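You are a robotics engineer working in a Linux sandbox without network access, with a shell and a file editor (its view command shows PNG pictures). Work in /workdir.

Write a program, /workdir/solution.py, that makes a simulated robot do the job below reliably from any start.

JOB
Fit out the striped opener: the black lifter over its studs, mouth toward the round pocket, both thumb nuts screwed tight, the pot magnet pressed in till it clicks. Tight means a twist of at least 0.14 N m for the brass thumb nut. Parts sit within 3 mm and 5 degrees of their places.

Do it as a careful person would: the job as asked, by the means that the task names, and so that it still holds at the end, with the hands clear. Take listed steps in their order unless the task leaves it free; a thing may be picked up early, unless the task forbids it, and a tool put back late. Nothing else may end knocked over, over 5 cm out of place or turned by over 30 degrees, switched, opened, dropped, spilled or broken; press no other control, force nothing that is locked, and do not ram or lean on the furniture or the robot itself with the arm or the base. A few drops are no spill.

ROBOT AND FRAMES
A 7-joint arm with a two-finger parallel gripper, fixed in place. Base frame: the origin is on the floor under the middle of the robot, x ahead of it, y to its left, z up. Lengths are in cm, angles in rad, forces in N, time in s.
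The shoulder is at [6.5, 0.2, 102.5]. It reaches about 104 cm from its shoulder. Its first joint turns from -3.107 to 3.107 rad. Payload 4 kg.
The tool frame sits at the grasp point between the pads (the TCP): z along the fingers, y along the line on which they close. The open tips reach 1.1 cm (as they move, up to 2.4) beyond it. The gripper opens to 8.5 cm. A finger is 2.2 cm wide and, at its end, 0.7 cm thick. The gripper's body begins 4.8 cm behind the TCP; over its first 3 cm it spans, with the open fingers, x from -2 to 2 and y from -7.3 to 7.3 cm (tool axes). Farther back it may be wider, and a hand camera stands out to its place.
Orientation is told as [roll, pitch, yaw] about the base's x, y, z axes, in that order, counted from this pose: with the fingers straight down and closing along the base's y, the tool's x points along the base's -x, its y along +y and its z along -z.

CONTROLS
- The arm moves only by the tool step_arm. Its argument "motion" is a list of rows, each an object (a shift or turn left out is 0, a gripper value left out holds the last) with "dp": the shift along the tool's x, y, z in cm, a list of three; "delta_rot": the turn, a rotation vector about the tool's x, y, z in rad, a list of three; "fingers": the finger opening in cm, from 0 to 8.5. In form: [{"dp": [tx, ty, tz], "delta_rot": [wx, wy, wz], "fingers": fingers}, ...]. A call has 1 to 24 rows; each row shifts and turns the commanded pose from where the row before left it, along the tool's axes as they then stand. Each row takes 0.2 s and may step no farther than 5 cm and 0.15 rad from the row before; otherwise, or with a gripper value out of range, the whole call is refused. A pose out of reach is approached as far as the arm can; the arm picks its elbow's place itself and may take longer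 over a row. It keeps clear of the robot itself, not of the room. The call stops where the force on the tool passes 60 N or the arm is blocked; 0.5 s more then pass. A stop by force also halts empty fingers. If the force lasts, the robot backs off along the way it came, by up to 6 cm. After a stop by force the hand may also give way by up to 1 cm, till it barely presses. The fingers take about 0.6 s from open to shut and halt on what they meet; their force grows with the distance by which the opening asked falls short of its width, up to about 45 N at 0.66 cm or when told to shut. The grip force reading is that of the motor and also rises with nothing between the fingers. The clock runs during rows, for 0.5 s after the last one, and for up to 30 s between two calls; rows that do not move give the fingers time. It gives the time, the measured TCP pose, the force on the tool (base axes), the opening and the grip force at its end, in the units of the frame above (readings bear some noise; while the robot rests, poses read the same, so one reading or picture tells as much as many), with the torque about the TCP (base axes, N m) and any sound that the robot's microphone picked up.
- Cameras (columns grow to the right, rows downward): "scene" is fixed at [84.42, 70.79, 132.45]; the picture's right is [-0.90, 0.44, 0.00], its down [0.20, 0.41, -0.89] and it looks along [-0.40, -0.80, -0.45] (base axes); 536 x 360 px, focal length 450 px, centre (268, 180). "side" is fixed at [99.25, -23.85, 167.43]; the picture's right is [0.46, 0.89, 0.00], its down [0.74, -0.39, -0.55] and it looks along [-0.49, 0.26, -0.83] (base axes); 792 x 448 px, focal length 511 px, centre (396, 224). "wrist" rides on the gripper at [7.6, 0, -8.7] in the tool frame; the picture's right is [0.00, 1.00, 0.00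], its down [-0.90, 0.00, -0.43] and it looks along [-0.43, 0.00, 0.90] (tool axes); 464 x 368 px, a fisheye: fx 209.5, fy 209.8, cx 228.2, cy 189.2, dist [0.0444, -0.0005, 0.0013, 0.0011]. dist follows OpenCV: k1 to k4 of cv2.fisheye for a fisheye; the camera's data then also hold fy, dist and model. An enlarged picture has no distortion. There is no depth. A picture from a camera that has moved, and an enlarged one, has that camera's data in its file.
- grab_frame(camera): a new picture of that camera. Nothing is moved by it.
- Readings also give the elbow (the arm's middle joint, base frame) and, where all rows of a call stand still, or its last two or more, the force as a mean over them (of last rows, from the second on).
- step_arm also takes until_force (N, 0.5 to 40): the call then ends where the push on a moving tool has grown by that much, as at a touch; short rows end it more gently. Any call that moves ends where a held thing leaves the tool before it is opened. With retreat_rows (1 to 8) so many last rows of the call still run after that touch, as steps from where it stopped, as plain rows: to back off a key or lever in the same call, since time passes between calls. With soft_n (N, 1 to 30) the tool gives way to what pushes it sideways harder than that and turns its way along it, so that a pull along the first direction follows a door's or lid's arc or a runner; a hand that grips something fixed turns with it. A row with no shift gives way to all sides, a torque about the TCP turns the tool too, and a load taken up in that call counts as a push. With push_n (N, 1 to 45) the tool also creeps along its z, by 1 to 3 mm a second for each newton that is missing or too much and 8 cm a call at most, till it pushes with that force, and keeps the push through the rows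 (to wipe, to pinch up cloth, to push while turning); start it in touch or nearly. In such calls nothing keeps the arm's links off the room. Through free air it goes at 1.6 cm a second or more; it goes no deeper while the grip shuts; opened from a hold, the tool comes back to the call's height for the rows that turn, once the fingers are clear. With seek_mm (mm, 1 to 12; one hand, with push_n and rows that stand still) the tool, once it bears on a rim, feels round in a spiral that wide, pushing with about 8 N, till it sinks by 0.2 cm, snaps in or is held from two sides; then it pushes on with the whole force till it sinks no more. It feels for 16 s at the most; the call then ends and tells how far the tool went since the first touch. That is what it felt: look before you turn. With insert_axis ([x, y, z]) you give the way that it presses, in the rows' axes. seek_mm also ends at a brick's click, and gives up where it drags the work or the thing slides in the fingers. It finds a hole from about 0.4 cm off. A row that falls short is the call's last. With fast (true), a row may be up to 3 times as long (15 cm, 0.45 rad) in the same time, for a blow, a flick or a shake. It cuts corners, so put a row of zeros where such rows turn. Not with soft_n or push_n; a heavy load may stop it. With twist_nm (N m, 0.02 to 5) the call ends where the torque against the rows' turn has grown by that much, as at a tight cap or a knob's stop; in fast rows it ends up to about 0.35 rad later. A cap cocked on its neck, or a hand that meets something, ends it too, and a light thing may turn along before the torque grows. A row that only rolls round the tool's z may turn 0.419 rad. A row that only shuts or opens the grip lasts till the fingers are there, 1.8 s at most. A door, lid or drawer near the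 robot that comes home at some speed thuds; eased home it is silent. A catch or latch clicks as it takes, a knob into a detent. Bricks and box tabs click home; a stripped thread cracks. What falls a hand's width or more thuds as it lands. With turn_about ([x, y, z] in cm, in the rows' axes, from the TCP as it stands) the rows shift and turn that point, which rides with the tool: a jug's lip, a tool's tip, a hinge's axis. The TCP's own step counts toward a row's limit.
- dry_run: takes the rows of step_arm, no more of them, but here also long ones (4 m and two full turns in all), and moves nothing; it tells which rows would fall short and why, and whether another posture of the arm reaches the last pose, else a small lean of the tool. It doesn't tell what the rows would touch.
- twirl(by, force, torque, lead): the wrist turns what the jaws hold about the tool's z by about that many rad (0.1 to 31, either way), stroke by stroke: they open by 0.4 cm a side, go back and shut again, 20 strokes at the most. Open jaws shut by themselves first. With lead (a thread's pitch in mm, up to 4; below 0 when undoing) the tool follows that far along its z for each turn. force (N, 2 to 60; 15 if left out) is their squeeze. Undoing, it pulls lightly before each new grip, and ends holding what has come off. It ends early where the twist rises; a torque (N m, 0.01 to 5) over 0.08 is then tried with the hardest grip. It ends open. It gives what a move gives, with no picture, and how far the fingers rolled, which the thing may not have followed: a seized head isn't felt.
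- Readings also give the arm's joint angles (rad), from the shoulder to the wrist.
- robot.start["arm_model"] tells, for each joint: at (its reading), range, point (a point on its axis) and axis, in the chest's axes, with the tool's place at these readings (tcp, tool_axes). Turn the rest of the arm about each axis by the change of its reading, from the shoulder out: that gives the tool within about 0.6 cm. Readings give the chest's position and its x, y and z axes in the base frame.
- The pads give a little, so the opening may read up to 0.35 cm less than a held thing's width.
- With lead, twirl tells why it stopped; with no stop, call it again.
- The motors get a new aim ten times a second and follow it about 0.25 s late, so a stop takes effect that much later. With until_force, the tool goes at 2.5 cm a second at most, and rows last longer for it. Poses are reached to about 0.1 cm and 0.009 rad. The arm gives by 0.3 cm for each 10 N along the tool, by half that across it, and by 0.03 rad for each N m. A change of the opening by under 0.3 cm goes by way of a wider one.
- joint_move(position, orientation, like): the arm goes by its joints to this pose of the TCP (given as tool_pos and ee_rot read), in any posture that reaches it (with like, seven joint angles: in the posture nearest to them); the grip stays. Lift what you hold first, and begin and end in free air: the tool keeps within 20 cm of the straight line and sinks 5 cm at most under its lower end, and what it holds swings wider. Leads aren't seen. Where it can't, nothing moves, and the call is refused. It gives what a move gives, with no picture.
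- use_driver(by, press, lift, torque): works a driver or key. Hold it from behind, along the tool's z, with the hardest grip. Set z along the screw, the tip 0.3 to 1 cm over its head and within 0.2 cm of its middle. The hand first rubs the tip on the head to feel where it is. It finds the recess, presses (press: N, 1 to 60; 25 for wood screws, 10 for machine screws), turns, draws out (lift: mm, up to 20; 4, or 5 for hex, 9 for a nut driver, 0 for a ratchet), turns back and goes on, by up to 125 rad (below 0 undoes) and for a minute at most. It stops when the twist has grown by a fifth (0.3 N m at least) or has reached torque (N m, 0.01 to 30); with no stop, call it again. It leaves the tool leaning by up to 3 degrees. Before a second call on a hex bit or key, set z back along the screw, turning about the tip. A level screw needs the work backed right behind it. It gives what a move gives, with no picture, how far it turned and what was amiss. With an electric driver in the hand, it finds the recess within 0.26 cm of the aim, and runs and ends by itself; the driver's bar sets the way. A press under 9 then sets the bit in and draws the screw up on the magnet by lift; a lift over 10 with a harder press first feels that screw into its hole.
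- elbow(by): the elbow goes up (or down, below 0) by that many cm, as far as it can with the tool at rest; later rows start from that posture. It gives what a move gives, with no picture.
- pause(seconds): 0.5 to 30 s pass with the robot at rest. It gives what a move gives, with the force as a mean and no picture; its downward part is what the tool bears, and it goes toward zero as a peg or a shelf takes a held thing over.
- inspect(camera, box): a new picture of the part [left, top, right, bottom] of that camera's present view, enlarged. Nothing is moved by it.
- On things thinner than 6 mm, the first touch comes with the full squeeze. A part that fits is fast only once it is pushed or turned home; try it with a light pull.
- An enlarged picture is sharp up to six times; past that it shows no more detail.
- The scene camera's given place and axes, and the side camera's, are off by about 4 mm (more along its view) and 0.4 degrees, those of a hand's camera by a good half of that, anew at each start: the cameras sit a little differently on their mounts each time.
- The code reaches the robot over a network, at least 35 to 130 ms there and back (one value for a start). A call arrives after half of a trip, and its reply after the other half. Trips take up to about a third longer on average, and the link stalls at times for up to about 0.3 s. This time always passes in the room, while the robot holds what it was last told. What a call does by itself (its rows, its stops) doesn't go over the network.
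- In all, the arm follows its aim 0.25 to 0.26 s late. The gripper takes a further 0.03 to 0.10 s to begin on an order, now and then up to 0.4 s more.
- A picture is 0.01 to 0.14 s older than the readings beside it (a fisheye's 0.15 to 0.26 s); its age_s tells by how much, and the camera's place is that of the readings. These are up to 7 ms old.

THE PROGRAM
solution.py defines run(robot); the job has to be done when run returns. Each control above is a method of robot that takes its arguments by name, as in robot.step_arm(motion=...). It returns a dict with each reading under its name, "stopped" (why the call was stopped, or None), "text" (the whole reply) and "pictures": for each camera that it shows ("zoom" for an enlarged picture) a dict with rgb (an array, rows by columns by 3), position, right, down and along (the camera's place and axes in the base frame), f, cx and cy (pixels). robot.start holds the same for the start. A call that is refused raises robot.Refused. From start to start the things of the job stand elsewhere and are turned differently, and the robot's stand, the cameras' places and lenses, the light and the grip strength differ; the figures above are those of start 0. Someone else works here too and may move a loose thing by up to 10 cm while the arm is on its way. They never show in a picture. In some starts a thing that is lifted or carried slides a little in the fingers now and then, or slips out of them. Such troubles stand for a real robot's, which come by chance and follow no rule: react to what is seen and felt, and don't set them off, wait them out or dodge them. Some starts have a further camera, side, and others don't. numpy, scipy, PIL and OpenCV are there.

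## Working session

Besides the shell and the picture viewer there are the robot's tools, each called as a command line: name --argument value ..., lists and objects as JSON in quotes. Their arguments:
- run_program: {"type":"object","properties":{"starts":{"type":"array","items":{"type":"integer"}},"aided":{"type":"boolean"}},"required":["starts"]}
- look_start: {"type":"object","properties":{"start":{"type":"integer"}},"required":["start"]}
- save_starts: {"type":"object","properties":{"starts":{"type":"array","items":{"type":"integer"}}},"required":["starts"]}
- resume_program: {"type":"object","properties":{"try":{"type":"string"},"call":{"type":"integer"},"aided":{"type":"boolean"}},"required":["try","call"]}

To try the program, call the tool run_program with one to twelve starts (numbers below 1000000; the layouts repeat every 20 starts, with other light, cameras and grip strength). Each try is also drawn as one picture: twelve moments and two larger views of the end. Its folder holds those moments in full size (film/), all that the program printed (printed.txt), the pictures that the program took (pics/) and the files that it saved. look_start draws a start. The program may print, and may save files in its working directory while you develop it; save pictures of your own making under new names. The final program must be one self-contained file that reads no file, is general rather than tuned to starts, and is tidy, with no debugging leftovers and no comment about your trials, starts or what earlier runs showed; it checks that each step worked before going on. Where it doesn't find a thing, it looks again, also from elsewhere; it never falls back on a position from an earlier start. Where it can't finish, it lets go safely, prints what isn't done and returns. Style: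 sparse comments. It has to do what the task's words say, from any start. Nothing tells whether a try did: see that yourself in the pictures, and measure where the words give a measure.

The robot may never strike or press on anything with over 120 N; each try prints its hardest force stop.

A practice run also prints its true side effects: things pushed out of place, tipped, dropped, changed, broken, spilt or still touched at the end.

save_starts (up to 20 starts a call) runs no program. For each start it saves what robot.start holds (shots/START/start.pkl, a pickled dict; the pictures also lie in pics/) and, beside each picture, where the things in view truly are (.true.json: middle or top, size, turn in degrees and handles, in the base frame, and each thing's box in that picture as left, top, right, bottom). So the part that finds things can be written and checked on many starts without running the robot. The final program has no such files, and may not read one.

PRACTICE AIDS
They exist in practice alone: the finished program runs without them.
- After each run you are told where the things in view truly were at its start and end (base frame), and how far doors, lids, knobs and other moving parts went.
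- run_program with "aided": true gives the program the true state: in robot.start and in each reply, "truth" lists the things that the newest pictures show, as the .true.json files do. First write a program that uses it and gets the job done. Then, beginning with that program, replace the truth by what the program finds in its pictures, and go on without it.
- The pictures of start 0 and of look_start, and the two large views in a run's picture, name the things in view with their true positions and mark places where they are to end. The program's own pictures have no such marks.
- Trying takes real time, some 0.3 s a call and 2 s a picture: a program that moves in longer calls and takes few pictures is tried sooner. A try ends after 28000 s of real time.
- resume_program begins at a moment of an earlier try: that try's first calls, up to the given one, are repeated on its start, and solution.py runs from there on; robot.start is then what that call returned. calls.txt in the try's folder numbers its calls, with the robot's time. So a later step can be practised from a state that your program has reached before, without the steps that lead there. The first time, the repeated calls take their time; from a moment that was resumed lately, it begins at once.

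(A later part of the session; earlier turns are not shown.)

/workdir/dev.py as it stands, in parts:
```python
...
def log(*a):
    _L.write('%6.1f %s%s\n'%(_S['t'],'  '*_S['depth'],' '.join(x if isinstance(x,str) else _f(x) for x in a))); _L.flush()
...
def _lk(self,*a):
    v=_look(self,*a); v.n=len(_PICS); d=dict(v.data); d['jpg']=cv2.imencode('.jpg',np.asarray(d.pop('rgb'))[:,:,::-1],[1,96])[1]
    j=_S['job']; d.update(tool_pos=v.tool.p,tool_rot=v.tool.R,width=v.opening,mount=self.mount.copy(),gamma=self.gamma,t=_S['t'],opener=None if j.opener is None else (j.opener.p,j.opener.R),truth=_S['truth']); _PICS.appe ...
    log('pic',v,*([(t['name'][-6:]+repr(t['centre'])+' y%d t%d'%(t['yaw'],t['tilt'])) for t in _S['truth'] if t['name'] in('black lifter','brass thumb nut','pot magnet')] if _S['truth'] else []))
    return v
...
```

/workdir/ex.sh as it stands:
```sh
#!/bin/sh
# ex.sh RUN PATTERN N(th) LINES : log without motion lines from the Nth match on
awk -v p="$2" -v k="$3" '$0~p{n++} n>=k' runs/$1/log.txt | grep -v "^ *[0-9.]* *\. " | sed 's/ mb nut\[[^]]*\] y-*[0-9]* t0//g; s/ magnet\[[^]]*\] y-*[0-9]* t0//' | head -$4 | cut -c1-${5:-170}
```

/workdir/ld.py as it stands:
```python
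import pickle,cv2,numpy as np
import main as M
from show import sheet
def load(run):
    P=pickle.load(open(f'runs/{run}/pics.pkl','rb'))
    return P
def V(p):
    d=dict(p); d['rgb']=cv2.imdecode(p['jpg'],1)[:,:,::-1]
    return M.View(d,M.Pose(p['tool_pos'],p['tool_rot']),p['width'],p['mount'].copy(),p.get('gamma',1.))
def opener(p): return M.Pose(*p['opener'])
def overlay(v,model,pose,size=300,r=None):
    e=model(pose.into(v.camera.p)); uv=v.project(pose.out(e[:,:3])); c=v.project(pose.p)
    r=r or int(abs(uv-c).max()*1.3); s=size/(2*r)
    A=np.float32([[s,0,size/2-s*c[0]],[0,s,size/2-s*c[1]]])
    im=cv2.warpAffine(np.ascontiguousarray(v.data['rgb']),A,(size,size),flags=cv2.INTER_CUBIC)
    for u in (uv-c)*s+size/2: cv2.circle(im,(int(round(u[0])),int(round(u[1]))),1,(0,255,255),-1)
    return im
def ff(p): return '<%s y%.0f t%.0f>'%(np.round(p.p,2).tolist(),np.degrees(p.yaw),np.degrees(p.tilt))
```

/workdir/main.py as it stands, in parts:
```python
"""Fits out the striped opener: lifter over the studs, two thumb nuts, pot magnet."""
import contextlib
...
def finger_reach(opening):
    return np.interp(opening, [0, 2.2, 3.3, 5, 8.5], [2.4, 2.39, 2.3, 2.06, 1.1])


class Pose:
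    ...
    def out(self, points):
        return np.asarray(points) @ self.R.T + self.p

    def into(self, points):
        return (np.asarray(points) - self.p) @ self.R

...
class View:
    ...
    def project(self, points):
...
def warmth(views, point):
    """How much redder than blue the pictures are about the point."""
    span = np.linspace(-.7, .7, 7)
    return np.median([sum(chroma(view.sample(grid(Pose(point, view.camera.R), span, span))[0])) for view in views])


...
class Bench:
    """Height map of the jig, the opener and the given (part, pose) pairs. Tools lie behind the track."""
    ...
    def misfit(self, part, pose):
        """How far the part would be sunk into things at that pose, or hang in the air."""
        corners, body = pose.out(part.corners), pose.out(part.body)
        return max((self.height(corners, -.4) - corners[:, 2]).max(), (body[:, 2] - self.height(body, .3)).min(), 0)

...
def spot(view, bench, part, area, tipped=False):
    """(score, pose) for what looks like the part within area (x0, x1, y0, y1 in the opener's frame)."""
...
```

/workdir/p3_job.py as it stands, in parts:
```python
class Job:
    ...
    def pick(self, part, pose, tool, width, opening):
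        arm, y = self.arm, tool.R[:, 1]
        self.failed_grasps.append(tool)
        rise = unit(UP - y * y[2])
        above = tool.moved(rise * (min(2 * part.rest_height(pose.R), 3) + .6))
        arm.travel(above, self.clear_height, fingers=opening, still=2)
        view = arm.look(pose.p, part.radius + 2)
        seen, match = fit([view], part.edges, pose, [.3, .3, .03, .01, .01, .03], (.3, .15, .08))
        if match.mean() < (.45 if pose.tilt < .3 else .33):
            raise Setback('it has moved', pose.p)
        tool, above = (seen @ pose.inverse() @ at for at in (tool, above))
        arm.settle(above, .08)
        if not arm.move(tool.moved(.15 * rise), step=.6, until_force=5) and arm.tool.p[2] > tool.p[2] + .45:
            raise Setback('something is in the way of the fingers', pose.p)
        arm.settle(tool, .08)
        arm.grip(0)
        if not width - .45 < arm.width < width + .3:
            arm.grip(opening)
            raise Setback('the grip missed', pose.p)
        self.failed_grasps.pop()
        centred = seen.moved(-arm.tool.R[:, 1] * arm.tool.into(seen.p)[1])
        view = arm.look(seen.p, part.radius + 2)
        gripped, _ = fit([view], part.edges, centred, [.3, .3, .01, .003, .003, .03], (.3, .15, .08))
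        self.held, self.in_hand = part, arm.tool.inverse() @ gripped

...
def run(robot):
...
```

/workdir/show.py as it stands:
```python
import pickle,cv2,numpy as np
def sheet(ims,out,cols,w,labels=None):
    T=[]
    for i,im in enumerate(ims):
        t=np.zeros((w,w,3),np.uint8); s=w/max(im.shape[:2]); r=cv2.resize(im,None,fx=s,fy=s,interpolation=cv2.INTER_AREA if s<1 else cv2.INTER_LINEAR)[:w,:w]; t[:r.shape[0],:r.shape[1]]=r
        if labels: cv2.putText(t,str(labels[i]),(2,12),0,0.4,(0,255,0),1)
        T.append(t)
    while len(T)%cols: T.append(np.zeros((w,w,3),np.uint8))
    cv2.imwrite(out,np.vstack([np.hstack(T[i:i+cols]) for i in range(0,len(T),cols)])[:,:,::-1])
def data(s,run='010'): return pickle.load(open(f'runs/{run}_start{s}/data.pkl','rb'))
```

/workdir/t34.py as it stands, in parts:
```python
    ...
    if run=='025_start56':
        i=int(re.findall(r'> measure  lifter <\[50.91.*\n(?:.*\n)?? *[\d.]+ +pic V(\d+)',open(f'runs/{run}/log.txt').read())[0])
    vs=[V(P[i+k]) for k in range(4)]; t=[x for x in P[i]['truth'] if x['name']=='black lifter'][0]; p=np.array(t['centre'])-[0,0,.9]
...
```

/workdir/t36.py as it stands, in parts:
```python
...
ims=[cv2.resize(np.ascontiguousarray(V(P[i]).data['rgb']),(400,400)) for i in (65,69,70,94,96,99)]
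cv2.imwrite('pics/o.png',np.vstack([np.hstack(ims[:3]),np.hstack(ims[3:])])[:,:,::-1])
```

```bash
cd /workdir
cat > t38.py <<'E'
from ld import *
import re,glob,sys
tiles=[]
for f in sorted(glob.glob('runs/028_start*/log.txt')):
    L=open(f).read().split('\n'); run=f.split('/')[1]; P=None; seen=[]
    for i,l in enumerate(L):
        if 'SETBACK' in l and ('something' in l or 'grip missed' in l):
            j=max(k for k in range(i) if '> pick' in L[k]); m=re.findall(r'<(\[[^]]*\]) y(\S+) t([\d.]+)>',L[j])
            p=np.array(eval(m[0][0]))
            if any(np.linalg.norm(p-q)<1.2 for q in seen): continue
            seen.append(p); P=P or load(run)
            v=[int(re.search(r'pic V(\d+)',L[k]).group(1)) for k in range(j) if 'pic V' in L[k]]
            k=max(k for k in range(j) if '> measure' in L[k]); n=int(re.search(r'pic V(\d+)',L[k+1]).group(1))
            o=opener(P[n]); im=cv2.resize(np.ascontiguousarray(V(P[n]).data['rgb']),(200,200))
            txt='%s V%d'%(run[-3:],n); cv2.putText(im,txt,(2,12),0,.45,(255,255,0),1)
            tr=[t for t in P[v[-1]]['truth'] if t['name'] in('brass thumb nut','pot magnet')]; t=min(tr,key=lambda t:np.linalg.norm(np.array(t['centre'])-p))
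            print(len(tiles),txt,L[j].split()[0],L[j].split()[3],np.round(o.into(p),1),'t',m[0][2],'true',np.round(o.into(t['centre']),1),t['tilt'],'tool',np.round(o.into(eval(m[1][0])),1),m[1][1],m[1][2],l.split('SETBACK')[1][:12])
            tiles.append(im)
while len(tiles)%7: tiles.append(np.zeros_like(tiles[0]))
cv2.imwrite('pics/o.png',np.vstack([np.hstack(tiles[i:i+7]) for i in range(0,len(tiles),7)])[:,:,::-1])
E
python3 t38.py
```

```text
0 300 V34 215.4 pot [-5.2 -5.  -0.7] t 90.9 true [-5.2 -5.  -0.6] 90 tool [-5.2 -5.   1.2] 69.6 179.1  something i
1 300 V109 647.9 pot [-1.9 -5.7 -0.7] t 88.9 true [-1.9 -5.6 -0.6] 90 tool [-1.9 -5.7  0.9] -17.4 179.8  something i
2 302 V28 195.7 pot [-0.8 -6.  -0.6] t 89.9 true [-0.8 -6.  -0.6] 90 tool [-0.8 -6.   1. ] -21.1 180.0  something i
3 302 V78 483.3 pot [29.2  3.1 -2.1] t 103.5 true [22.  -7.3 -1.8] 90 tool [30.   4.5  0.3] -26.2 150.0  the grip mi
4 304 V42 265.9 pot [-2.5 -5.7 -1.3] t 0.0 true [-2.5 -5.8 -1.4] 0 tool [-2.4 -5.3  1.7] -20.0 165.7  the grip mi
5 308 V152 942.5 thumb [-2.7 -5.6 -0.8] t 89.8 true [-2.7 -5.7 -0.8] 90 tool [-4.  -5.6  1. ] 91.5 150.0  something i
6 309 V50 283.1 pot [26.7 14.2 -2.8] t 89.6 true [25.4 -2.4 -2. ] 90 tool [26.7 12.4 -0.7] -0.5 120.0  the grip mi
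7 309 V98 537.1 pot [-1.4 -5.8 -0.7] t 91.5 true [-1.4 -5.7 -0.8] 90 tool [-0.6 -5.   0.9] -42.1 150.0  something i
8 309 V140 727.9 pot [32.3 14.1 -2.8] t 91.3 true [18.3 -2.  -2.4] 0 tool [32.3 12.4 -0.7] -0.2 120.0  the grip mi
9 311 V39 250.0 pot [-2.5 -6.1 -1.3] t 0.0 true [-2.5 -6.1 -1.3] 0 tool [-2.5 -6.1  1. ] 10.0 180.0  something i
10 311 V128 837.7 thumb [-4.5 -4.7 -0.8] t 90.1 true [-4.4 -4.7 -0.8] 90 tool [-3.4 -4.   1. ] -55.9 150.0  something i
11 313 V54 321.8 pot [-2.7 -6.  -0.7] t 90.5 true [-2.6 -6.  -0.6] 90 tool [-3.7 -5.4  0.9] 59.2 150.0  something i
12 313 V127 642.0 pot [32.3 13.9 -2.9] t 96.2 true [-2.6 -6.  -0.6] 90 tool [32.3 11.9 -0.7] -1.4 120.0  the grip mi
13 315 V115 687.5 thumb [-3.  -5.4 -0.8] t 89.3 true [-2.9 -5.4 -0.8] 90 tool [-3.4 -5.5  0.5] -68.2 120.0  something i
14 316 V30 200.5 pot [-2.3 -6.2 -0.7] t 92.7 true [-2.2 -6.2 -0.6] 90 tool [-3.7 -5.7  1.4] 63.9 149.9  something i
15 316 V253 1273.6 thumb [-3.4 -5.7 -1. ] t 0.0 true [-3.4 -5.9 -1.1] 0 tool [-3.4 -6.   1. ] -0.0 180.0  something i
16 318 V206 1004.0 pot [32.3 14.  -3. ] t 90.9 true [-1.  -6.7 -0.8] 139 tool [32.3 11.9 -0.7] -0.3 120.0  the grip mi
17 318 V218 1067.9 pot [29.8 14.  -3. ] t 91.6 true [-1.  -6.7 -0.8] 139 tool [27.7 14.  -0.7] -85.4 120.0  the grip mi
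18 320 V23 149.1 pot [  8.7 -10.4  -2.6] t 176.1 true [  8.7 -10.3  -2.5] 180 tool [  9.8 -12.3  -0.2] 30.3 120.0  the grip mi
19 320 V109 591.1 pot [32.  14.  -2.8] t 78.7 true [  9.  -10.1  -2.5] 180 tool [29.7 13.5 -0.4] -109.2 119.4  the grip mi
20 322 V34 226.8 pot [-0.8 -6.8 -0.6] t 50.0 true [-0.8 -6.8 -0.6] 50 tool [-0.8 -5.6  1.1] 7.0 151.0  something i
21 322 V84 476.1 pot [29.2  3.3 -2. ] t 82.4 true [-0.8 -6.8 -0.6] 50 tool [29.9  4.6  0. ] -22.8 149.9  the grip mi
```

View /workdir/pics/o.png

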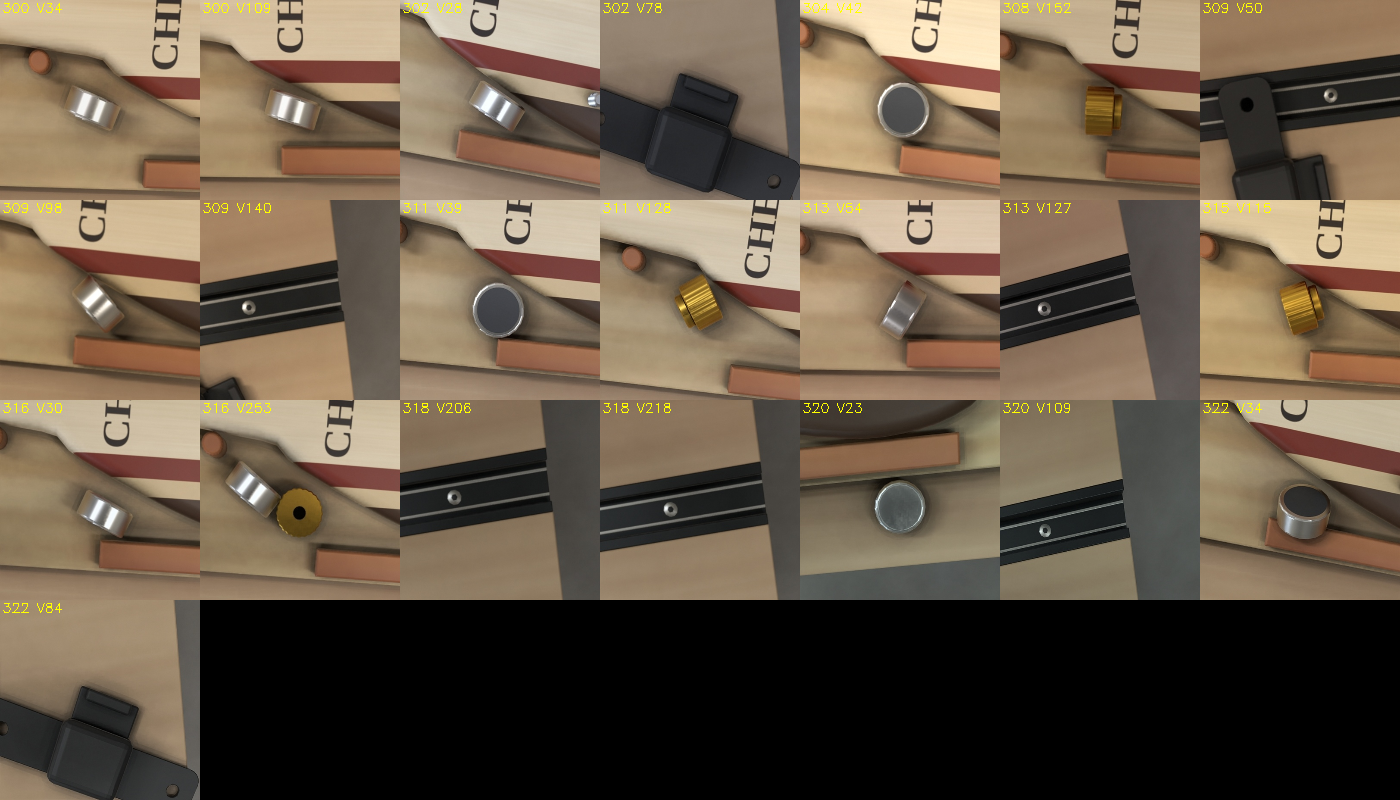

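```bash
cd /workdir && cat > t39.py <<'E'
from ld import *
import re,glob,sys
from scipy.spatial.transform import Rotation
S=30; im=np.full((16*S,22*S,3),255,np.uint8)
def px(p): p=np.asarray(p,float); return np.int32(np.stack([(p[...,0]+14)*S,(-p[...,1]+2)*S],-1))
for o,t in M.Bench.BODIES[:2]+M.Bench.BODIES[3:]: cv2.polylines(im,[px(o)],True,(0,0,0),1)
for f in sorted(glob.glob(f'runs/{sys.argv[1]}_start*/log.txt')):
    L=open(f).read().split('\n'); run=f.split('/')[1]; P=load(run); o=opener(P[10])
    for i,l in enumerate(L):
        blocked='SETBACK' in l and 'something' in l; ok='< pick' in l
        if blocked or ok:
            j=max(k for k in range(i) if '> pick' in L[k]); m=re.findall(r'<(\[[^]]*\]) y(\S+) t([\d.]+)>',L[j]); op=float(L[j].split()[-1])
            part=o.into(eval(m[0][0]))
            if not(-9<part[0]<2 and abs(part[1])<8 and part[2]<0): continue
            ks=[k for k in range(j,i) if re.match(r' *[\d.]+ +\. ',L[k])]
            k=next((k for k in ks if 'stopped' in L[k]),None) if blocked else ks[-2]
            if k is None: continue
            a=re.findall(r'\[[^]]*\]',L[k]); tool=M.Pose(eval(a[0]),Rotation.from_euler('xyz',eval(a[1])).as_matrix()@M.TOOL_DOWN)
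            tips=[o.into(tool.out([[x,s*y,M.finger_reach(op)] for x,y in((-1.1,op/2),(1.1,op/2),(1.1,op/2+.7),(-1.1,op/2+.7))])) for s in(1,-1)]
            if blocked: print(run[-3:],L[j].split()[0],np.round(part,1),'tilt',m[1][2],'open',op,'low tip z %.2f'%min(t[:,2].min() for t in tips),'F',a[2],'T',a[3])
            if float(m[1][2])>160:
                for t in tips: cv2.polylines(im,[px(t[:,:2])],True,(0,0,255) if blocked else (0,160,0),1)
cv2.imwrite('pics/o.png',im)
E
python3 t39.py 028 | awk '{k=$1 $3 $4 $5; if(c[k]++<3) print}' | cut -c1-150
```

```text
300 215.4 [-5.2 -5.  -0.7] tilt 179.1 open 1.8 low tip z -0.58 F [0.3, -0.2, 1.8] T [-0.03, -0.02, 0.0]
300 249.6 [-5.2 -5.  -0.7] tilt 179.5 open 1.8 low tip z -0.57 F [0.0, 0.8, 1.4] T [-0.01, 0.04, 0.0]
300 279.9 [-5.2 -5.  -0.7] tilt 180.0 open 1.8 low tip z -0.57 F [-1.2, -0.4, 0.8] T [0.02, 0.0, 0.01]
300 647.9 [-1.9 -5.7 -0.7] tilt 179.8 open 3.75 low tip z 0.03 F [-0.1, 0.5, 0.8] T [0.01, 0.01, 0.05]
300 964.8 [-1.3 -6.1 -0.9] tilt 120.0 open 3.45 low tip z -0.01 F [-0.7, -0.6, 0.9] T [0.01, -0.07, -0.02]
300 1007.1 [-1.2 -6.1 -0.8] tilt 150.0 open 3.45 low tip z 0.01 F [-0.2, 0.1, -0.1] T [-0.01, -0.02, 0.01]
300 1046.7 [-1.2 -6.  -0.9] tilt 120.0 open 3.45 low tip z 0.01 F [0.0, 0.0, 1.4] T [0.01, -0.01, -0.01]
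300 1091.7 [-1.2 -6.  -0.9] tilt 150.0 open 3.45 low tip z -0.04 F [-0.6, 0.3, 0.5] T [0.02, -0.02, 0.04]
300 1130.1 [-1.2 -6.1 -0.9] tilt 120.0 open 3.45 low tip z -0.04 F [-0.1, -0.2, 0.5] T [-0.03, -0.04, 0.01]
300 1174.1 [-1.2 -6.1 -0.9] tilt 150.0 open 3.45 low tip z -0.02 F [-0.1, -0.2, 1.2] T [-0.03, -0.01, -0.04]
302 195.7 [-0.8 -6.  -0.6] tilt 180.0 open 3.75 low tip z -0.01 F [-0.1, -0.3, 0.4] T [0.03, 0.0, 0.03]
302 229.3 [-0.8 -6.  -0.6] tilt 150.0 open 2.5 low tip z -0.03 F [0.0, 0.3, 1.5] T [-0.01, -0.01, 0.0]
302 266.8 [-0.8 -6.  -0.6] tilt 179.4 open 2.5 low tip z -0.05 F [0.2, -0.7, -0.4] T [0.03, 0.04, -0.01]
304 288.3 [-2.  -6.1 -1.3] tilt 180.0 open 3.75 low tip z -0.08 F [-0.8, -0.4, 1.5] T [-0.02, 0.01, 0.02]
304 305.0 [-2.  -6.1 -1.3] tilt 180.0 open 3.75 low tip z -0.08 F [-0.2, -0.3, 1.8] T [-0.05, -0.03, 0.01]
304 322.0 [-2.  -6.1 -1.3] tilt 180.0 open 3.75 low tip z -0.08 F [-0.4, 1.5, 0.6] T [0.0, 0.0, 0.0]
304 383.7 [-2.2 -5.8 -1.3] tilt 180.0 open 3.75 low tip z -0.06 F [-0.4, 0.6, 0.7] T [0.03, -0.02, 0.02]
308 942.5 [-2.7 -5.6 -0.8] tilt 150.0 open 3.45 low tip z 0.02 F [-0.8, 0.0, 1.4] T [0.01, -0.01, -0.02]
308 984.9 [-2.7 -5.6 -0.8] tilt 150.0 open 3.45 low tip z 0.03 F [-0.3, 0.1, 0.6] T [0.01, -0.01, -0.04]
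308 1027.1 [-2.7 -5.6 -0.8] tilt 150.0 open 3.45 low tip z 0.01 F [-0.5, 0.1, 0.8] T [0.01, 0.02, -0.01]
309 537.1 [-1.4 -5.8 -0.7] tilt 150.0 open 3.75 low tip z -0.10 F [-0.2, 0.0, 0.9] T [-0.02, -0.02, -0.01]
309 569.9 [-1.4 -5.8 -0.7] tilt 150.0 open 3.75 low tip z -0.08 F [-0.1, -1.0, 1.3] T [-0.03, 0.02, -0.02]
309 602.2 [-1.4 -5.8 -0.7] tilt 150.0 open 3.75 low tip z -0.10 F [0.1, 0.1, 2.5] T [0.01, -0.04, -0.01]
311 250.0 [-2.5 -6.1 -1.3] tilt 180.0 open 3.75 low tip z 0.04 F [0.0, 0.6, 1.0] T [-0.01, 0.01, 0.0]
311 837.7 [-4.5 -4.7 -0.8] tilt 150.0 open 3.45 low tip z 0.04 F [-0.4, -0.6, 1.8] T [0.0, -0.01, 0.03]
311 879.6 [-4.5 -4.7 -0.8] tilt 150.0 open 3.45 low tip z 0.03 F [-0.2, -0.1, 0.1] T [-0.02, -0.01, 0.02]
311 916.7 [-4.5 -4.7 -0.8] tilt 150.0 open 3.45 low tip z 0.04 F [0.2, 0.0, 0.0] T [-0.05, 0.01, 0.05]
311 994.3 [-4.5 -4.7 -0.7] tilt 150.0 open 3.45 low tip z 0.01 F [-1.2, 0.2, 0.2] T [-0.02, -0.01, -0.03]
313 321.8 [-2.7 -6.  -0.7] tilt 150.0 open 3.75 low tip z -0.03 F [-0.1, 0.2, 0.9] T [0.0, -0.04, 0.0]
313 356.7 [-2.7 -6.  -0.6] tilt 150.0 open 3.75 low tip z -0.03 F [-1.0, 0.1, 0.5] T [0.0, 0.0, 0.03]
313 392.6 [-2.7 -6.  -0.7] tilt 150.0 open 3.75 low tip z 0.01 F [-0.7, -0.6, 0.9] T [-0.02, -0.02, 0.04]
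313 435.2 [-2.7 -6.  -0.7] tilt 150.0 open 3.75 low tip z -0.01 F [-0.3, 0.1, -0.3] T [-0.03, -0.04, 0.0]
315 687.5 [-3.  -5.4 -0.8] tilt 120.0 open 3.45 low tip z -0.01 F [0.1, -0.1, 0.4] T [0.0, -0.06, 0.03]
315 728.1 [-3.  -5.4 -0.8] tilt 150.0 open 3.45 low tip z -0.44 F [0.2, -0.3, 0.5] T [0.03, -0.04, 0.02]
315 775.6 [-3.  -5.3 -0.8] tilt 120.0 open 3.45 low tip z -0.03 F [-0.2, 0.7, 1.6] T [-0.02, -0.03, -0.02]
315 818.2 [-3.  -5.4 -0.8] tilt 150.0 open 3.45 low tip z -0.53 F [-2.1, 1.0, 0.6] T [0.0, 0.04, 0.03]
316 200.5 [-2.3 -6.2 -0.7] tilt 149.9 open 1.8 low tip z -0.82 F [-1.1, -0.1, 0.5] T [0.01, 0.02, 0.04]
316 235.4 [-2.3 -6.1 -0.7] tilt 180.0 open 3.75 low tip z -0.81 F [0.6, 0.2, 0.8] T [-0.02, 0.04, -0.02]
316 265.3 [-2.3 -6.2 -0.8] tilt 149.8 open 1.8 low tip z -0.87 F [-0.8, 0.8, 1.0] T [0.01, 0.02, -0.04]
316 300.8 [-2.3 -6.2 -0.7] tilt 149.9 open 1.8 low tip z -0.85 F [-1.5, 0.2, 0.9] T [-0.01, -0.01, 0.0]
316 337.0 [-2.3 -6.2 -0.7] tilt 178.0 open 2.5 low tip z -0.13 F [-0.3, -0.6, 0.4] T [-0.01, 0.0, -0.01]
316 1273.6 [-3.4 -5.7 -1. ] tilt 180.0 open 2.75 low tip z 0.53 F [0.4, 0.4, 0.1] T [0.03, -0.01, 0.0]
316 1292.5 [-3.4 -5.7 -1. ] tilt 180.0 open 2.75 low tip z 0.52 F [-0.2, 0.6, 0.5] T [0.01, 0.0, -0.01]
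316 1310.6 [-3.4 -5.7 -1. ] tilt 165.7 open 2.75 low tip z -0.40 F [-0.7, -0.9, 0.9] T [-0.02, 0.0, 0.01]
316 1329.5 [-3.4 -5.8 -1.1] tilt 165.7 open 2.75 low tip z 0.33 F [-1.0, 0.5, 0.3] T [-0.02, -0.02, 0.02]
316 1352.5 [-3.4 -5.8 -1.1] tilt 165.7 open 2.75 low tip z -0.62 F [-0.2, 0.2, 0.9] T [0.02, 0.01, 0.02]
322 226.8 [-0.8 -6.8 -0.6] tilt 151.0 open 3.75 low tip z 0.00 F [0.8, 0.4, 0.8] T [-0.02, -0.04, 0.0]
322 259.4 [-0.8 -6.8 -0.6] tilt 151.0 open 3.75 low tip z -0.00 F [-0.3, 0.2, 1.2] T [-0.05, -0.03, 0.01]
322 291.8 [-0.8 -6.8 -0.6] tilt 151.0 open 3.75 low tip z 0.00 F [1.1, -0.2, 0.9] T [-0.01, 0.02, -0.01]
```

View /workdir/pics/o.png

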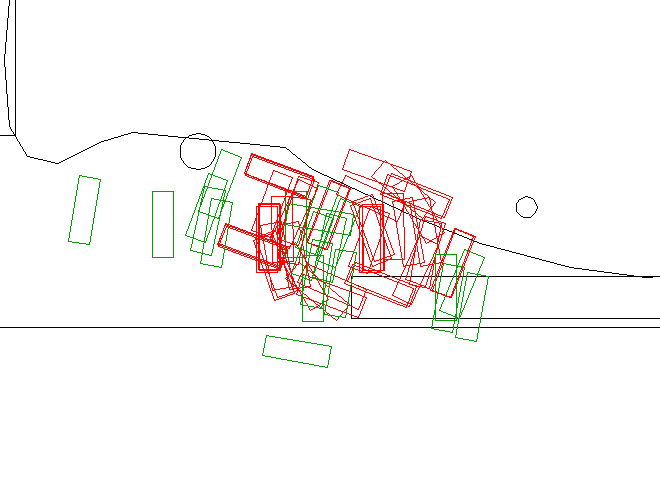

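```bash
cd /workdir && n=$(grep -n "force" runs/028_start304/log.txt | grep -i "60\|passed" | head -1 | cut -d: -f1); sed -n "$((n-14)),$((n+8))p" runs/028_start304/log.txt | sed 's/ lifter\[[^]]*\] y-*[0-9]* t0//' | cut -c1-300; echo; awk '$1>=149 && $1<=166' runs/028_start320/log.txt | cut -c1-220
```

```text
 283.7   < overlook [[0.817, <[43.48, 10.59, 84.89] y-90.0 t0.0>], [0.408, <[35.48, 8.69, 84.32] y-176.4 t90.0>], [0.358, <[35.48, 7.19, 84.32] y-176.4 t90.0>], [0.319, <[35.59, 11.39, 84.32] y-176.4 t90.0>] ..5]
 283.7   > measure  pot magnet <[43.48, 10.59, 84.89] y-90.0 t0.0>
 283.7     pic V46 mb nut[46.0, 35.0, 83.8] y172 t0 mb nut[38.5, 22.5, 83.8] y126 t0 magnet[43.4, 10.6, 84.8] y-135 t0
 288.3     . [46.42, 11.25, 92.36] [0.005, 0.002, -2.902] F [-0.2, 0.0, -0.3] T [0.0, -0.02, -0.01] w 8.540 j [-0.4, 1.78, 0.98, -0.22] 
 288.3     pic V47 mb nut[46.0, 35.0, 83.8] y172 t0 mb nut[38.5, 22.5, 83.8] y126 t0 magnet[43.4, 10.6, 84.8] y-135 t0
 288.3     < best_fit [<[43.38, 10.65, 84.86] y-177.7 t1.6>, 0.834]
 288.3     < fit [V46, V47] magnet_edges [<[43.39, 10.66, 84.87] y-177.7 t0.0>, m0.82/180]
 288.3   < measure <[43.39, 10.66, 84.87] y-177.7 t0.0>
 288.3 < locate <[43.39, 10.66, 84.87] y-177.7 t0.0>
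 288.3 > pick  pot magnet <[43.39, 10.66, 84.87] y-177.7 t0.0> <[43.39, 10.66, 87.14] y10.0 t180.0> 2.450 3.750
 293.0   . [43.34, 10.61, 89.01] [0.005, 0.0, -2.962] F [-0.3, 0.5, 0.2] T [0.0, -0.02, -0.02] w 3.760 j [-0.37, 1.92, 0.83, -0.3] 
 293.0   pic V48 mb nut[46.0, 35.0, 83.8] y172 t0 mb nut[38.5, 22.5, 83.8] y126 t0 magnet[43.4, 10.6, 84.8] y-135 t0
 293.0   < fit [V48] magnet_edges [<[43.44, 10.67, 84.88] y-177.8 t0.1>, m0.82/92]
 294.0   . [43.52, 10.67, 88.94] [0.004, 0.0, -2.962] F [-0.7, 0.2, 0.1] T [0.02, -0.02, 0.0] w 3.760 j [-0.37, 1.92, 0.83, -0.3] 
 295.2   . [43.36, 10.67, 88.36] [0.005, 0.0, -2.962] F [-0.8, -0.4, 1.5] T [-0.02, 0.01, 0.02] w 3.760 j [-0.37, 1.93, 0.82, -0.31] stopped in row 3: the force on the tool changed by as much as was asked; the commanded pose now lies on the row's line, as far along as the tool got
 295.2 SETBACK something is in the way of the fingers
 297.1 . [43.53, 10.61, 98.43] [0.004, 0.002, -2.962] F [-0.2, 0.3, 0.3] T [0.03, -0.02, 0.02] w 3.760 j [-0.4, 1.76, 1.12, -0.22] 
 298.4 . [43.48, 10.59, 98.39] [-0.001, -0.002, -2.901] F [0.8, -0.5, 0.3] T [-0.02, 0.0, 0.01] w 8.510 j [-0.41, 1.76, 1.13, -0.16] 
 299.2 . [43.35, 10.68, 98.41] [-0.001, -0.002, -2.901] F [0.3, 0.8, 0.0] T [-0.03, -0.02, 0.04] w 8.510 j [-0.41, 1.76, 1.12, -0.16] 
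 299.2 > locate  pot magnet [43.39, 10.66, 84.87]
 300.5     . [36.39, 9.83, 99.76] [0.0, 0.072, -3.016] F [0.3, 0.1, -0.9] T [-0.03, 0.02, 0.0] w 8.510 j [-0.41, 1.98, 1.04, -0.23] 
 300.5     pic V49 mb nut[46.0, 35.0, 83.8] y172 t0 mb nut[38.5, 22.5, 83.8] y126 t0 magnet[43.4, 10.6, 84.8] y-135 t0
 300.5   < overlook [[0.766, <[43.48, 10.56, 84.89] y-90.0 t0.0>], [0.320, <[35.48, 8.26, 84.32] y-176.4 t90.0>], [0.315, <[51.09, 20.25, 86.79] y90.0 t180.0>], [0.308, <[35.58, 10.36, 84.32] y-176.4 t90.0>] ..6]

 149.1     . [54.41, -13.27, 92.31] [0.011, -0.001, 1.654] F [-0.3, 0.1, 0.4] T [-0.02, 0.03, 0.0] w 8.530 j [0.36, 1.5, 1.11, -1.04] 
 149.1     pic V26 lifter[66.6, -23.4, 84.1] y-117 t0 mb nut[62.5, 16.1, 83.8] y11 t0 mb nut[62.4, 27.3, 83.8] y14 t0 magnet[54.1, -10.1, 83.6] y122 t180
 149.1     < best_fit [<[54.04, -10.14, 83.54] y94.4 t176.1>, 0.651]
 149.1   < measure <[54.04, -10.14, 83.54] y94.4 t176.1>
 149.1 < locate <[54.04, -10.14, 83.54] y94.4 t176.1>
 149.1 > turn_over  pot magnet <[54.04, -10.14, 83.54] y94.4 t176.1>
 149.1   > pick  pot magnet <[54.04, -10.14, 83.54] y94.4 t176.1> <[52.09, -11.25, 85.88] y30.3 t120.0> 2.450 3.750
 165.2     . [52.25, -11.37, 92.41] [-0.216, 0.944, -2.889] F [-0.6, 0.5, 0.2] T [0.02, -0.01, -0.01] w 3.790 j [-1.08, 2.17, 0.21, 2.1] 
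```

```bash
cd /workdir && grep -n "stopped" runs/028_start304/log.txt | grep -v "as much as was asked\|left the tool" | cut -c1-330; n=$(grep -n "stopped" runs/028_start304/log.txt | grep -v "as much as was asked\|left the tool" | head -1 | cut -d: -f1);  sed -n "$((n-12)),$((n+6))p" runs/028_start304/log.txt | sed 's/ lifter\[[^]]*\] y-*[0-9]* t0//' | cut -c1-260; echo; awk '$1>=165.2 && $1<=174' runs/028_start320/log.txt | cut -c1-220
```

```text
371: 371.8   . [43.56, 10.56, 87.79] [0.0, -0.002, 2.618] F [-0.6, -0.3, 1.1] T [0.0, -0.02, 0.01] w 0.000 j [-0.2, 1.94, 0.79, -0.91] stops so far: 1, the hardest at 60 N | stopped in row 1: the force on the tool passed its limit at 60 N (the readings are from after the stop); the commanded pose is now the measured one
 362.7   . [43.42, 10.68, 88.91] [0.002, 0.004, 2.62] F [-0.2, 0.5, 0.2] T [0.02, -0.02, 0.0] w 3.760 j [-0.21, 1.93, 0.82, -0.92] 
 362.7   pic V64 mb nut[46.0, 35.0, 83.8] y172 t0 mb nut[38.5, 22.5, 83.8] y126 t0 magnet[43.4, 10.6, 84.8] y-135 t0
 362.7   < fit [V64] magnet_edges [<[43.47, 10.63, 84.94] y-0.2 t0.0>, m0.83/92]
 363.8   . [43.46, 10.56, 89.04] [0.002, 0.005, 2.62] F [0.0, -1.0, -0.4] T [-0.02, 0.01, -0.01] w 3.760 j [-0.21, 1.93, 0.82, -0.91] 
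 365.3   . [43.52, 10.63, 87.56] [0.003, 0.004, 2.62] F [-0.3, 0.2, 0.0] T [-0.01, 0.02, -0.01] w 3.760 j [-0.2, 1.95, 0.78, -0.92] stopped in row 3: the force on the tool changed by as much as was asked; the commanded pose now lies on the row's line, as far a
 366.2   . [43.52, 10.64, 87.55] [0.002, 0.005, 2.62] F [0.0, 0.8, 6.1] T [-0.08, 0.08, 0.01] w 3.800 j [-0.2, 1.95, 0.78, -0.92] 
 367.0   . [43.51, 10.58, 87.54] [-0.002, 0.002, 2.612] F [-1.3, 0.6, 9.3] T [-0.16, 0.22, 0.06] w 3.850 j [-0.2, 1.95, 0.78, -0.92] 
 367.7   . [43.49, 10.55, 87.53] [0.002, 0.002, 2.613] F [-1.7, -1.4, 15.1] T [-0.23, 0.26, 0.06] w 3.850 j [-0.2, 1.95, 0.78, -0.92] 
 368.5   . [43.46, 10.52, 87.5] [0.005, -0.002, 2.621] F [-2.2, -2.5, 17.8] T [-0.36, 0.35, 0.06] w 3.890 j [-0.2, 1.94, 0.78, -0.91] 
 369.2   . [43.48, 10.55, 87.49] [0.009, -0.002, 2.621] F [-1.7, -3.0, 22.9] T [-0.44, 0.42, 0.0] w 3.930 j [-0.2, 1.94, 0.79, -0.92] 
 370.1   . [43.46, 10.48, 87.46] [0.009, 0.0, 2.614] F [-2.3, -5.3, 25.8] T [-0.52, 0.55, 0.09] w 3.950 j [-0.19, 1.94, 0.78, -0.92] 
 370.8   . [43.47, 10.5, 87.48] [0.003, 0.002, 2.614] F [-4.1, -5.1, 28.3] T [-0.54, 0.59, 0.09] w 3.950 j [-0.2, 1.95, 0.78, -0.92] 
 371.8   . [43.56, 10.56, 87.79] [0.0, -0.002, 2.618] F [-0.6, -0.3, 1.1] T [0.0, -0.02, 0.01] w 0.000 j [-0.2, 1.94, 0.79, -0.91] stops so far: 1, the hardest at 60 N | stopped in row 1: the force on the tool passed its limit at 60 N (the readings are from af
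 372.8   . [43.61, 10.71, 87.72] [0.0, -0.002, 2.618] F [-0.8, 0.3, -0.4] T [-0.02, 0.05, 0.06] w 3.780 j [-0.2, 1.94, 0.79, -0.91] stops so far: 1, the hardest at 60 N
 372.8 SETBACK the grip missed
 374.9 . [43.61, 10.84, 98.36] [-0.002, 0.0, 2.616] F [-0.3, -0.3, 0.1] T [0.01, 0.03, -0.03] w 3.780 j [-0.21, 1.76, 1.12, -0.87] stops so far: 1, the hardest at 60 N
 376.9 . [43.65, 10.85, 98.35] [0.0, 0.004, -2.901] F [0.1, -0.4, -0.3] T [0.01, 0.0, -0.03] w 8.490 j [-0.34, 1.76, 1.12, -0.15] stops so far: 1, the hardest at 60 N
 377.8 . [43.63, 10.69, 98.41] [0.0, 0.004, -2.902] F [-1.0, -0.1, 0.6] T [-0.02, -0.02, 0.0] w 8.490 j [-0.43, 1.75, 1.12, -0.17] stops so far: 1, the hardest at 60 N
 377.8 > locate  pot magnet [43.44, 10.67, 84.94]

 165.2     . [52.25, -11.37, 92.41] [-0.216, 0.944, -2.889] F [-0.6, 0.5, 0.2] T [0.02, -0.01, -0.01] w 3.790 j [-1.08, 2.17, 0.21, 2.1] 
 167.0     . [52.09, -11.2, 87.91] [-0.005, 1.042, -2.625] F [0.0, -0.4, 0.5] T [0.02, 0.02, -0.01] w 3.790 j [-1.2, 2.21, -0.03, 2.34] 
 167.0     pic V27 lifter[66.6, -23.4, 84.1] y-117 t0 mb nut[62.5, 16.1, 83.8] y11 t0 mb nut[62.4, 27.3, 83.8] y14 t0 magnet[54.1, -10.1, 83.6] y122 t180
 167.0     < fit [V27] magnet_edges [<[54.07, -10.11, 83.55] y94.5 t176.1>, m0.90/51]
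 168.0     . [52.09, -11.31, 87.81] [-0.005, 1.042, -2.625] F [0.7, 1.1, 0.4] T [0.01, 0.01, 0.01] w 3.790 j [-1.2, 2.21, -0.03, 2.34] 
 168.8     . [52.11, -11.23, 87.8] [-0.005, 1.042, -2.625] F [0.2, 0.4, -0.2] T [0.0, 0.0, 0.02] w 3.790 j [-1.2, 2.21, -0.03, 2.34] 
 169.5     . [52.1, -11.19, 87.93] [0.009, 1.047, -2.613] F [0.1, -0.5, -0.6] T [-0.01, 0.05, -0.01] w 3.790 j [-1.21, 2.21, -0.04, 2.34] 
 171.1     . [52.09, -11.28, 86.07] [-0.007, 1.042, -2.626] F [-0.2, -0.2, -0.9] T [-0.01, -0.02, 0.0] w 3.790 j [-1.19, 2.21, -0.07, 2.35] 
 172.0     . [52.09, -11.28, 85.9] [-0.007, 1.042, -2.626] F [-0.3, 0.1, -0.1] T [0.01, 0.02, -0.01] w 3.790 j [-1.19, 2.21, -0.07, 2.35] 
 172.8     . [52.1, -11.18, 85.89] [0.005, 1.049, -2.614] F [-0.5, -0.3, 0.0] T [-0.01, 0.0, 0.0] w 3.790 j [-1.2, 2.21, -0.09, 2.35] 
 174.0     . [51.84, -11.36, 86.01] [0.003, 1.047, -2.616] F [-7.3, -0.9, 3.7] T [0.01, 0.07, 0.01] w 0.020 j [-1.19, 2.21, -0.07, 2.35] 
```

```bash
cd /workdir && n=$(grep -c EDGE runs/028_start318/log.txt); ./ex.sh 028_start318 EDGE $n 400 150 | grep -v "pic V" | head -24; grep -A3 "> measure  pot magnet <\[5[23]" runs/028_start318/log.txt | grep "pic V" | tail -12 | cut -c1-20 | tr '\n' ' '
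```

```text
 354.1 EDGE pot magnet x -0.5 y -9.8 h 0.7 j 3 lost 0
 357.7 > locate  pot magnet [49.65, 9.1, 87.18]
 359.5   < overlook []
 363.9   < overlook [[0.526, <[61.5, -13.28, 84.31] y-38.9 t90.0>], [0.485, <[56.8, -15.49, 83.68] y-89.9 t0.0>], [0.475, <[51.4, -13.1, 84.31] y-38.9
 369.1   < overlook [[0.821, <[68.23, 27.23, 83.68] y90.1 t180.0>], [0.547, <[53.66, 9.7, 86.78] y90.1 t180.0>], [0.343, <[45.47, 5.39, 84.31] y-38.9 
 376.1   < overlook [[0.310, <[45.93, 31.49, 84.31] y-38.9 t90.0>], [0.290, <[45.74, 24.99, 84.31] y-38.9 t90.0>], [0.258, <[73.29, 57.44, 83.68] y-89
 381.2   < overlook [[0.200, <[72.64, 21.83, 84.31] y-38.9 t90.0>], [0.195, <[73.91, 39.24, 84.31] y-38.9 t90.0>], [0.190, <[72.95, 19.34, 84.31] y-38
 385.3   < overlook [[0.277, <[45.67, 7.39, 84.31] y-38.9 t90.0>], [0.260, <[45.46, 10.59, 84.31] y-38.9 t90.0>]]
 389.9   < overlook [[0.523, <[61.5, -12.98, 84.31] y-38.9 t90.0>], [0.505, <[51.4, -12.9, 84.31] y-38.9 t90.0>], [0.503, <[56.4, -15.39, 84.31] y-38.
 389.9   > measure  pot magnet <[61.5, -12.98, 84.31] y-38.9 t90.0>
 394.0     < best_fit [<[61.24, -13.13, 83.83] y174.8 t141.3>, 0.181]
 403.0     < best_fit [<[61.41, -12.28, 84.44] y90.2 t95.0>, 0.272]
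 403.0   < measure None
 408.9   < overlook [[0.527, <[61.5, -12.98, 84.31] y-38.9 t90.0>], [0.525, <[56.4, -15.39, 84.31] y-38.9 t90.0>], [0.509, <[51.6, -12.9, 84.31] y-38.
 412.8   < overlook [[0.541, <[56.1, -15.19, 84.31] y-38.9 t90.0>], [0.526, <[51.3, -13.0, 84.31] y-38.9 t90.0>], [0.512, <[61.2, -13.18, 84.31] y-38.
 412.8   > measure  pot magnet <[56.4, -15.39, 84.31] y-38.9 t90.0>
 417.1     < best_fit [<[56.4, -15.32, 83.76] y-177.4 t164.2>, 0.423]
 426.2     < best_fit [<[56.44, -15.62, 84.38] y-52.6 t94.2>, 0.379]
 426.2   < measure None
 432.0   < overlook [[0.591, <[56.1, -15.19, 84.31] y-38.9 t90.0>], [0.520, <[61.2, -13.28, 84.31] y-38.9 t90.0>], [0.518, <[51.3, -13.0, 84.31] y-38.
 435.8   < overlook [[0.575, <[56.5, -15.39, 83.68] y-89.9 t0.0>], [0.568, <[54.1, -12.9, 84.31] y-38.9 t90.0>], [0.548, <[61.1, -12.98, 84.31] y-38.9
 435.8   > measure  pot magnet <[51.3, -13.0, 84.31] y-38.9 t90.0>
 440.6     < best_fit [<[51.18, -12.98, 83.78] y1.9 t48.0>, 0.194]
 450.1     < best_fit [<[51.29, -13.57, 84.43] y-169.2 t92.0>, 0.284]
 105.0     pic V17 l  110.9     pic V18 l  218.2     pic V35 l  222.6     pic V36 l  297.1     pic V48 l  301.5     pic V49 l 1411.8     pic V301  1415.6     pic V302  
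```

```bash
cd /workdir && ./ex.sh 028_start318 EDGE 8 400 60 | grep "pic V" | head -3; awk '$1>=1405 && $1<=1430' runs/028_start318/log.txt | grep -v "^ *[0-9.]* *\. " | cut -c1-130; cat > t40.py <<'E'
from ld import *
import sys
P=load('028_start318'); ims=[]
mag=np.array([52.8,9.6,85.4])
for n in (58,60,301,302):
    v=V(P[n]); o=opener(P[n]); b=M.Bench(o); x,y,_=o.into(mag)
    hits=M.spot(v,b,M.MAGNET,(x-2,x+2,y-2,y+2),True)
    wood=M.warmth([V(p) for p in P[1:7]],o.out(M.POCKET))
    print(n,'wood %.2f'%wood,'warm %.2f'%M.warmth([v],mag),[('%.2f'%s,ff(p),'%.2f'%b.misfit(M.MAGNET,p),'w%.2f'%M.warmth([v],p.p)) for s,p in hits[:3]])
    c=v.project(mag); r=int(np.linalg.norm(v.project(mag+[0,3,0])-c)); s=150/r
    ims.append(cv2.warpAffine(np.ascontiguousarray(v.data['rgb']),np.float32([[s,0,150-s*c[0]],[0,s,150-s*c[1]]]),(300,300),flags=cv2.INTER_CUBIC))
cv2.imwrite('pics/o.png',np.hstack(ims)[:,:,::-1])
E
python3 t40.py
```

```text
 359.5     pic V58 lifter[56.2, -13.8, 84.1] y-91 t0 magnet[
 363.9     pic V59 lifter[56.2, -13.8, 84.1] y-91 t0 magnet[
 369.1     pic V60 lifter[56.2, -13.8, 84.1] y-91 t0 magnet[
1405.8     pic V299 lifter[56.2, -13.8, 84.1] y-91 t0 mb nut[68.1, 27.0, 83.8] y9 t0 mb nut[63.3, 29.2, 83.8] y-90 t0 magnet[52.8,
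1405.8     < best_fit [<[55.38, -12.35, 84.16] y-47.0 t153.8>, 0.278]
1405.8   < measure None
1411.8     pic V300 lifter[56.2, -13.8, 84.1] y-91 t0 mb nut[68.1, 27.0, 83.8] y9 t0 mb nut[63.3, 29.2, 83.8] y-90 t0 magnet[52.8,
1411.8   < overlook [[0.568, <[61.1, -12.98, 84.31] y-38.9 t90.0>], [0.562, <[56.5, -15.39, 83.68] y-89.9 t0.0>], [0.559, <[54.1, 
1411.8   > measure  pot magnet <[52.6, -13.6, 84.31] y-38.9 t90.0>
1411.8     pic V301 lifter[56.2, -13.8, 84.1] y-91 t0 mb nut[68.1, 27.0, 83.8] y9 t0 mb nut[63.3, 29.2, 83.8] y-90 t0 magnet[52.8,
1415.6     pic V302 lifter[56.2, -13.8, 84.1] y-91 t0 mb nut[68.1, 27.0, 83.8] y9 t0 mb nut[63.3, 29.2, 83.8] y-90 t0 magnet[52.8,
1415.6     < best_fit [<[53.51, -13.05, 84.29] y-1.2 t174.4>, 0.122]
1419.2     pic V303 lifter[56.2, -13.8, 84.1] y-91 t0 mb nut[68.1, 27.0, 83.8] y9 t0 mb nut[63.3, 29.2, 83.8] y-90 t0 magnet[52.8,
1424.7     pic V304 lifter[56.2, -13.8, 84.1] y-91 t0 mb nut[68.1, 27.0, 83.8] y9 t0 mb nut[63.3, 29.2, 83.8] y-90 t0 magnet[52.8,
1424.7     < best_fit [<[52.61, -13.58, 84.5] y-100.9 t92.3>, 0.301]
1424.7   < measure None
58 wood 0.23 warm 0.41 [('0.48', '<[52.7, 9.7, 85.48] y0 t140>', '0.44', 'w0.37'), ('0.47', '<[52.7, 9.7, 84.88] y90 t180>', '1.60', 'w0.34'), ('0.47', '<[52.4, 9.6, 87.38] y0 t140>', '0.58', 'w0.34')]
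60 wood 0.23 warm 0.04 [('0.69', '<[52.8, 9.6, 84.88] y90 t180>', '1.60', 'w0.04'), ('0.62', '<[53.7, 9.7, 86.78] y90 t180>', '0.00', 'w0.06'), ('0.60', '<[53.7, 9.8, 87.38] y-45 t140>', '0.01', 'w0.05')]
301 wood 0.23 warm 0.41 []
302 wood 0.23 warm 0.40 []
```

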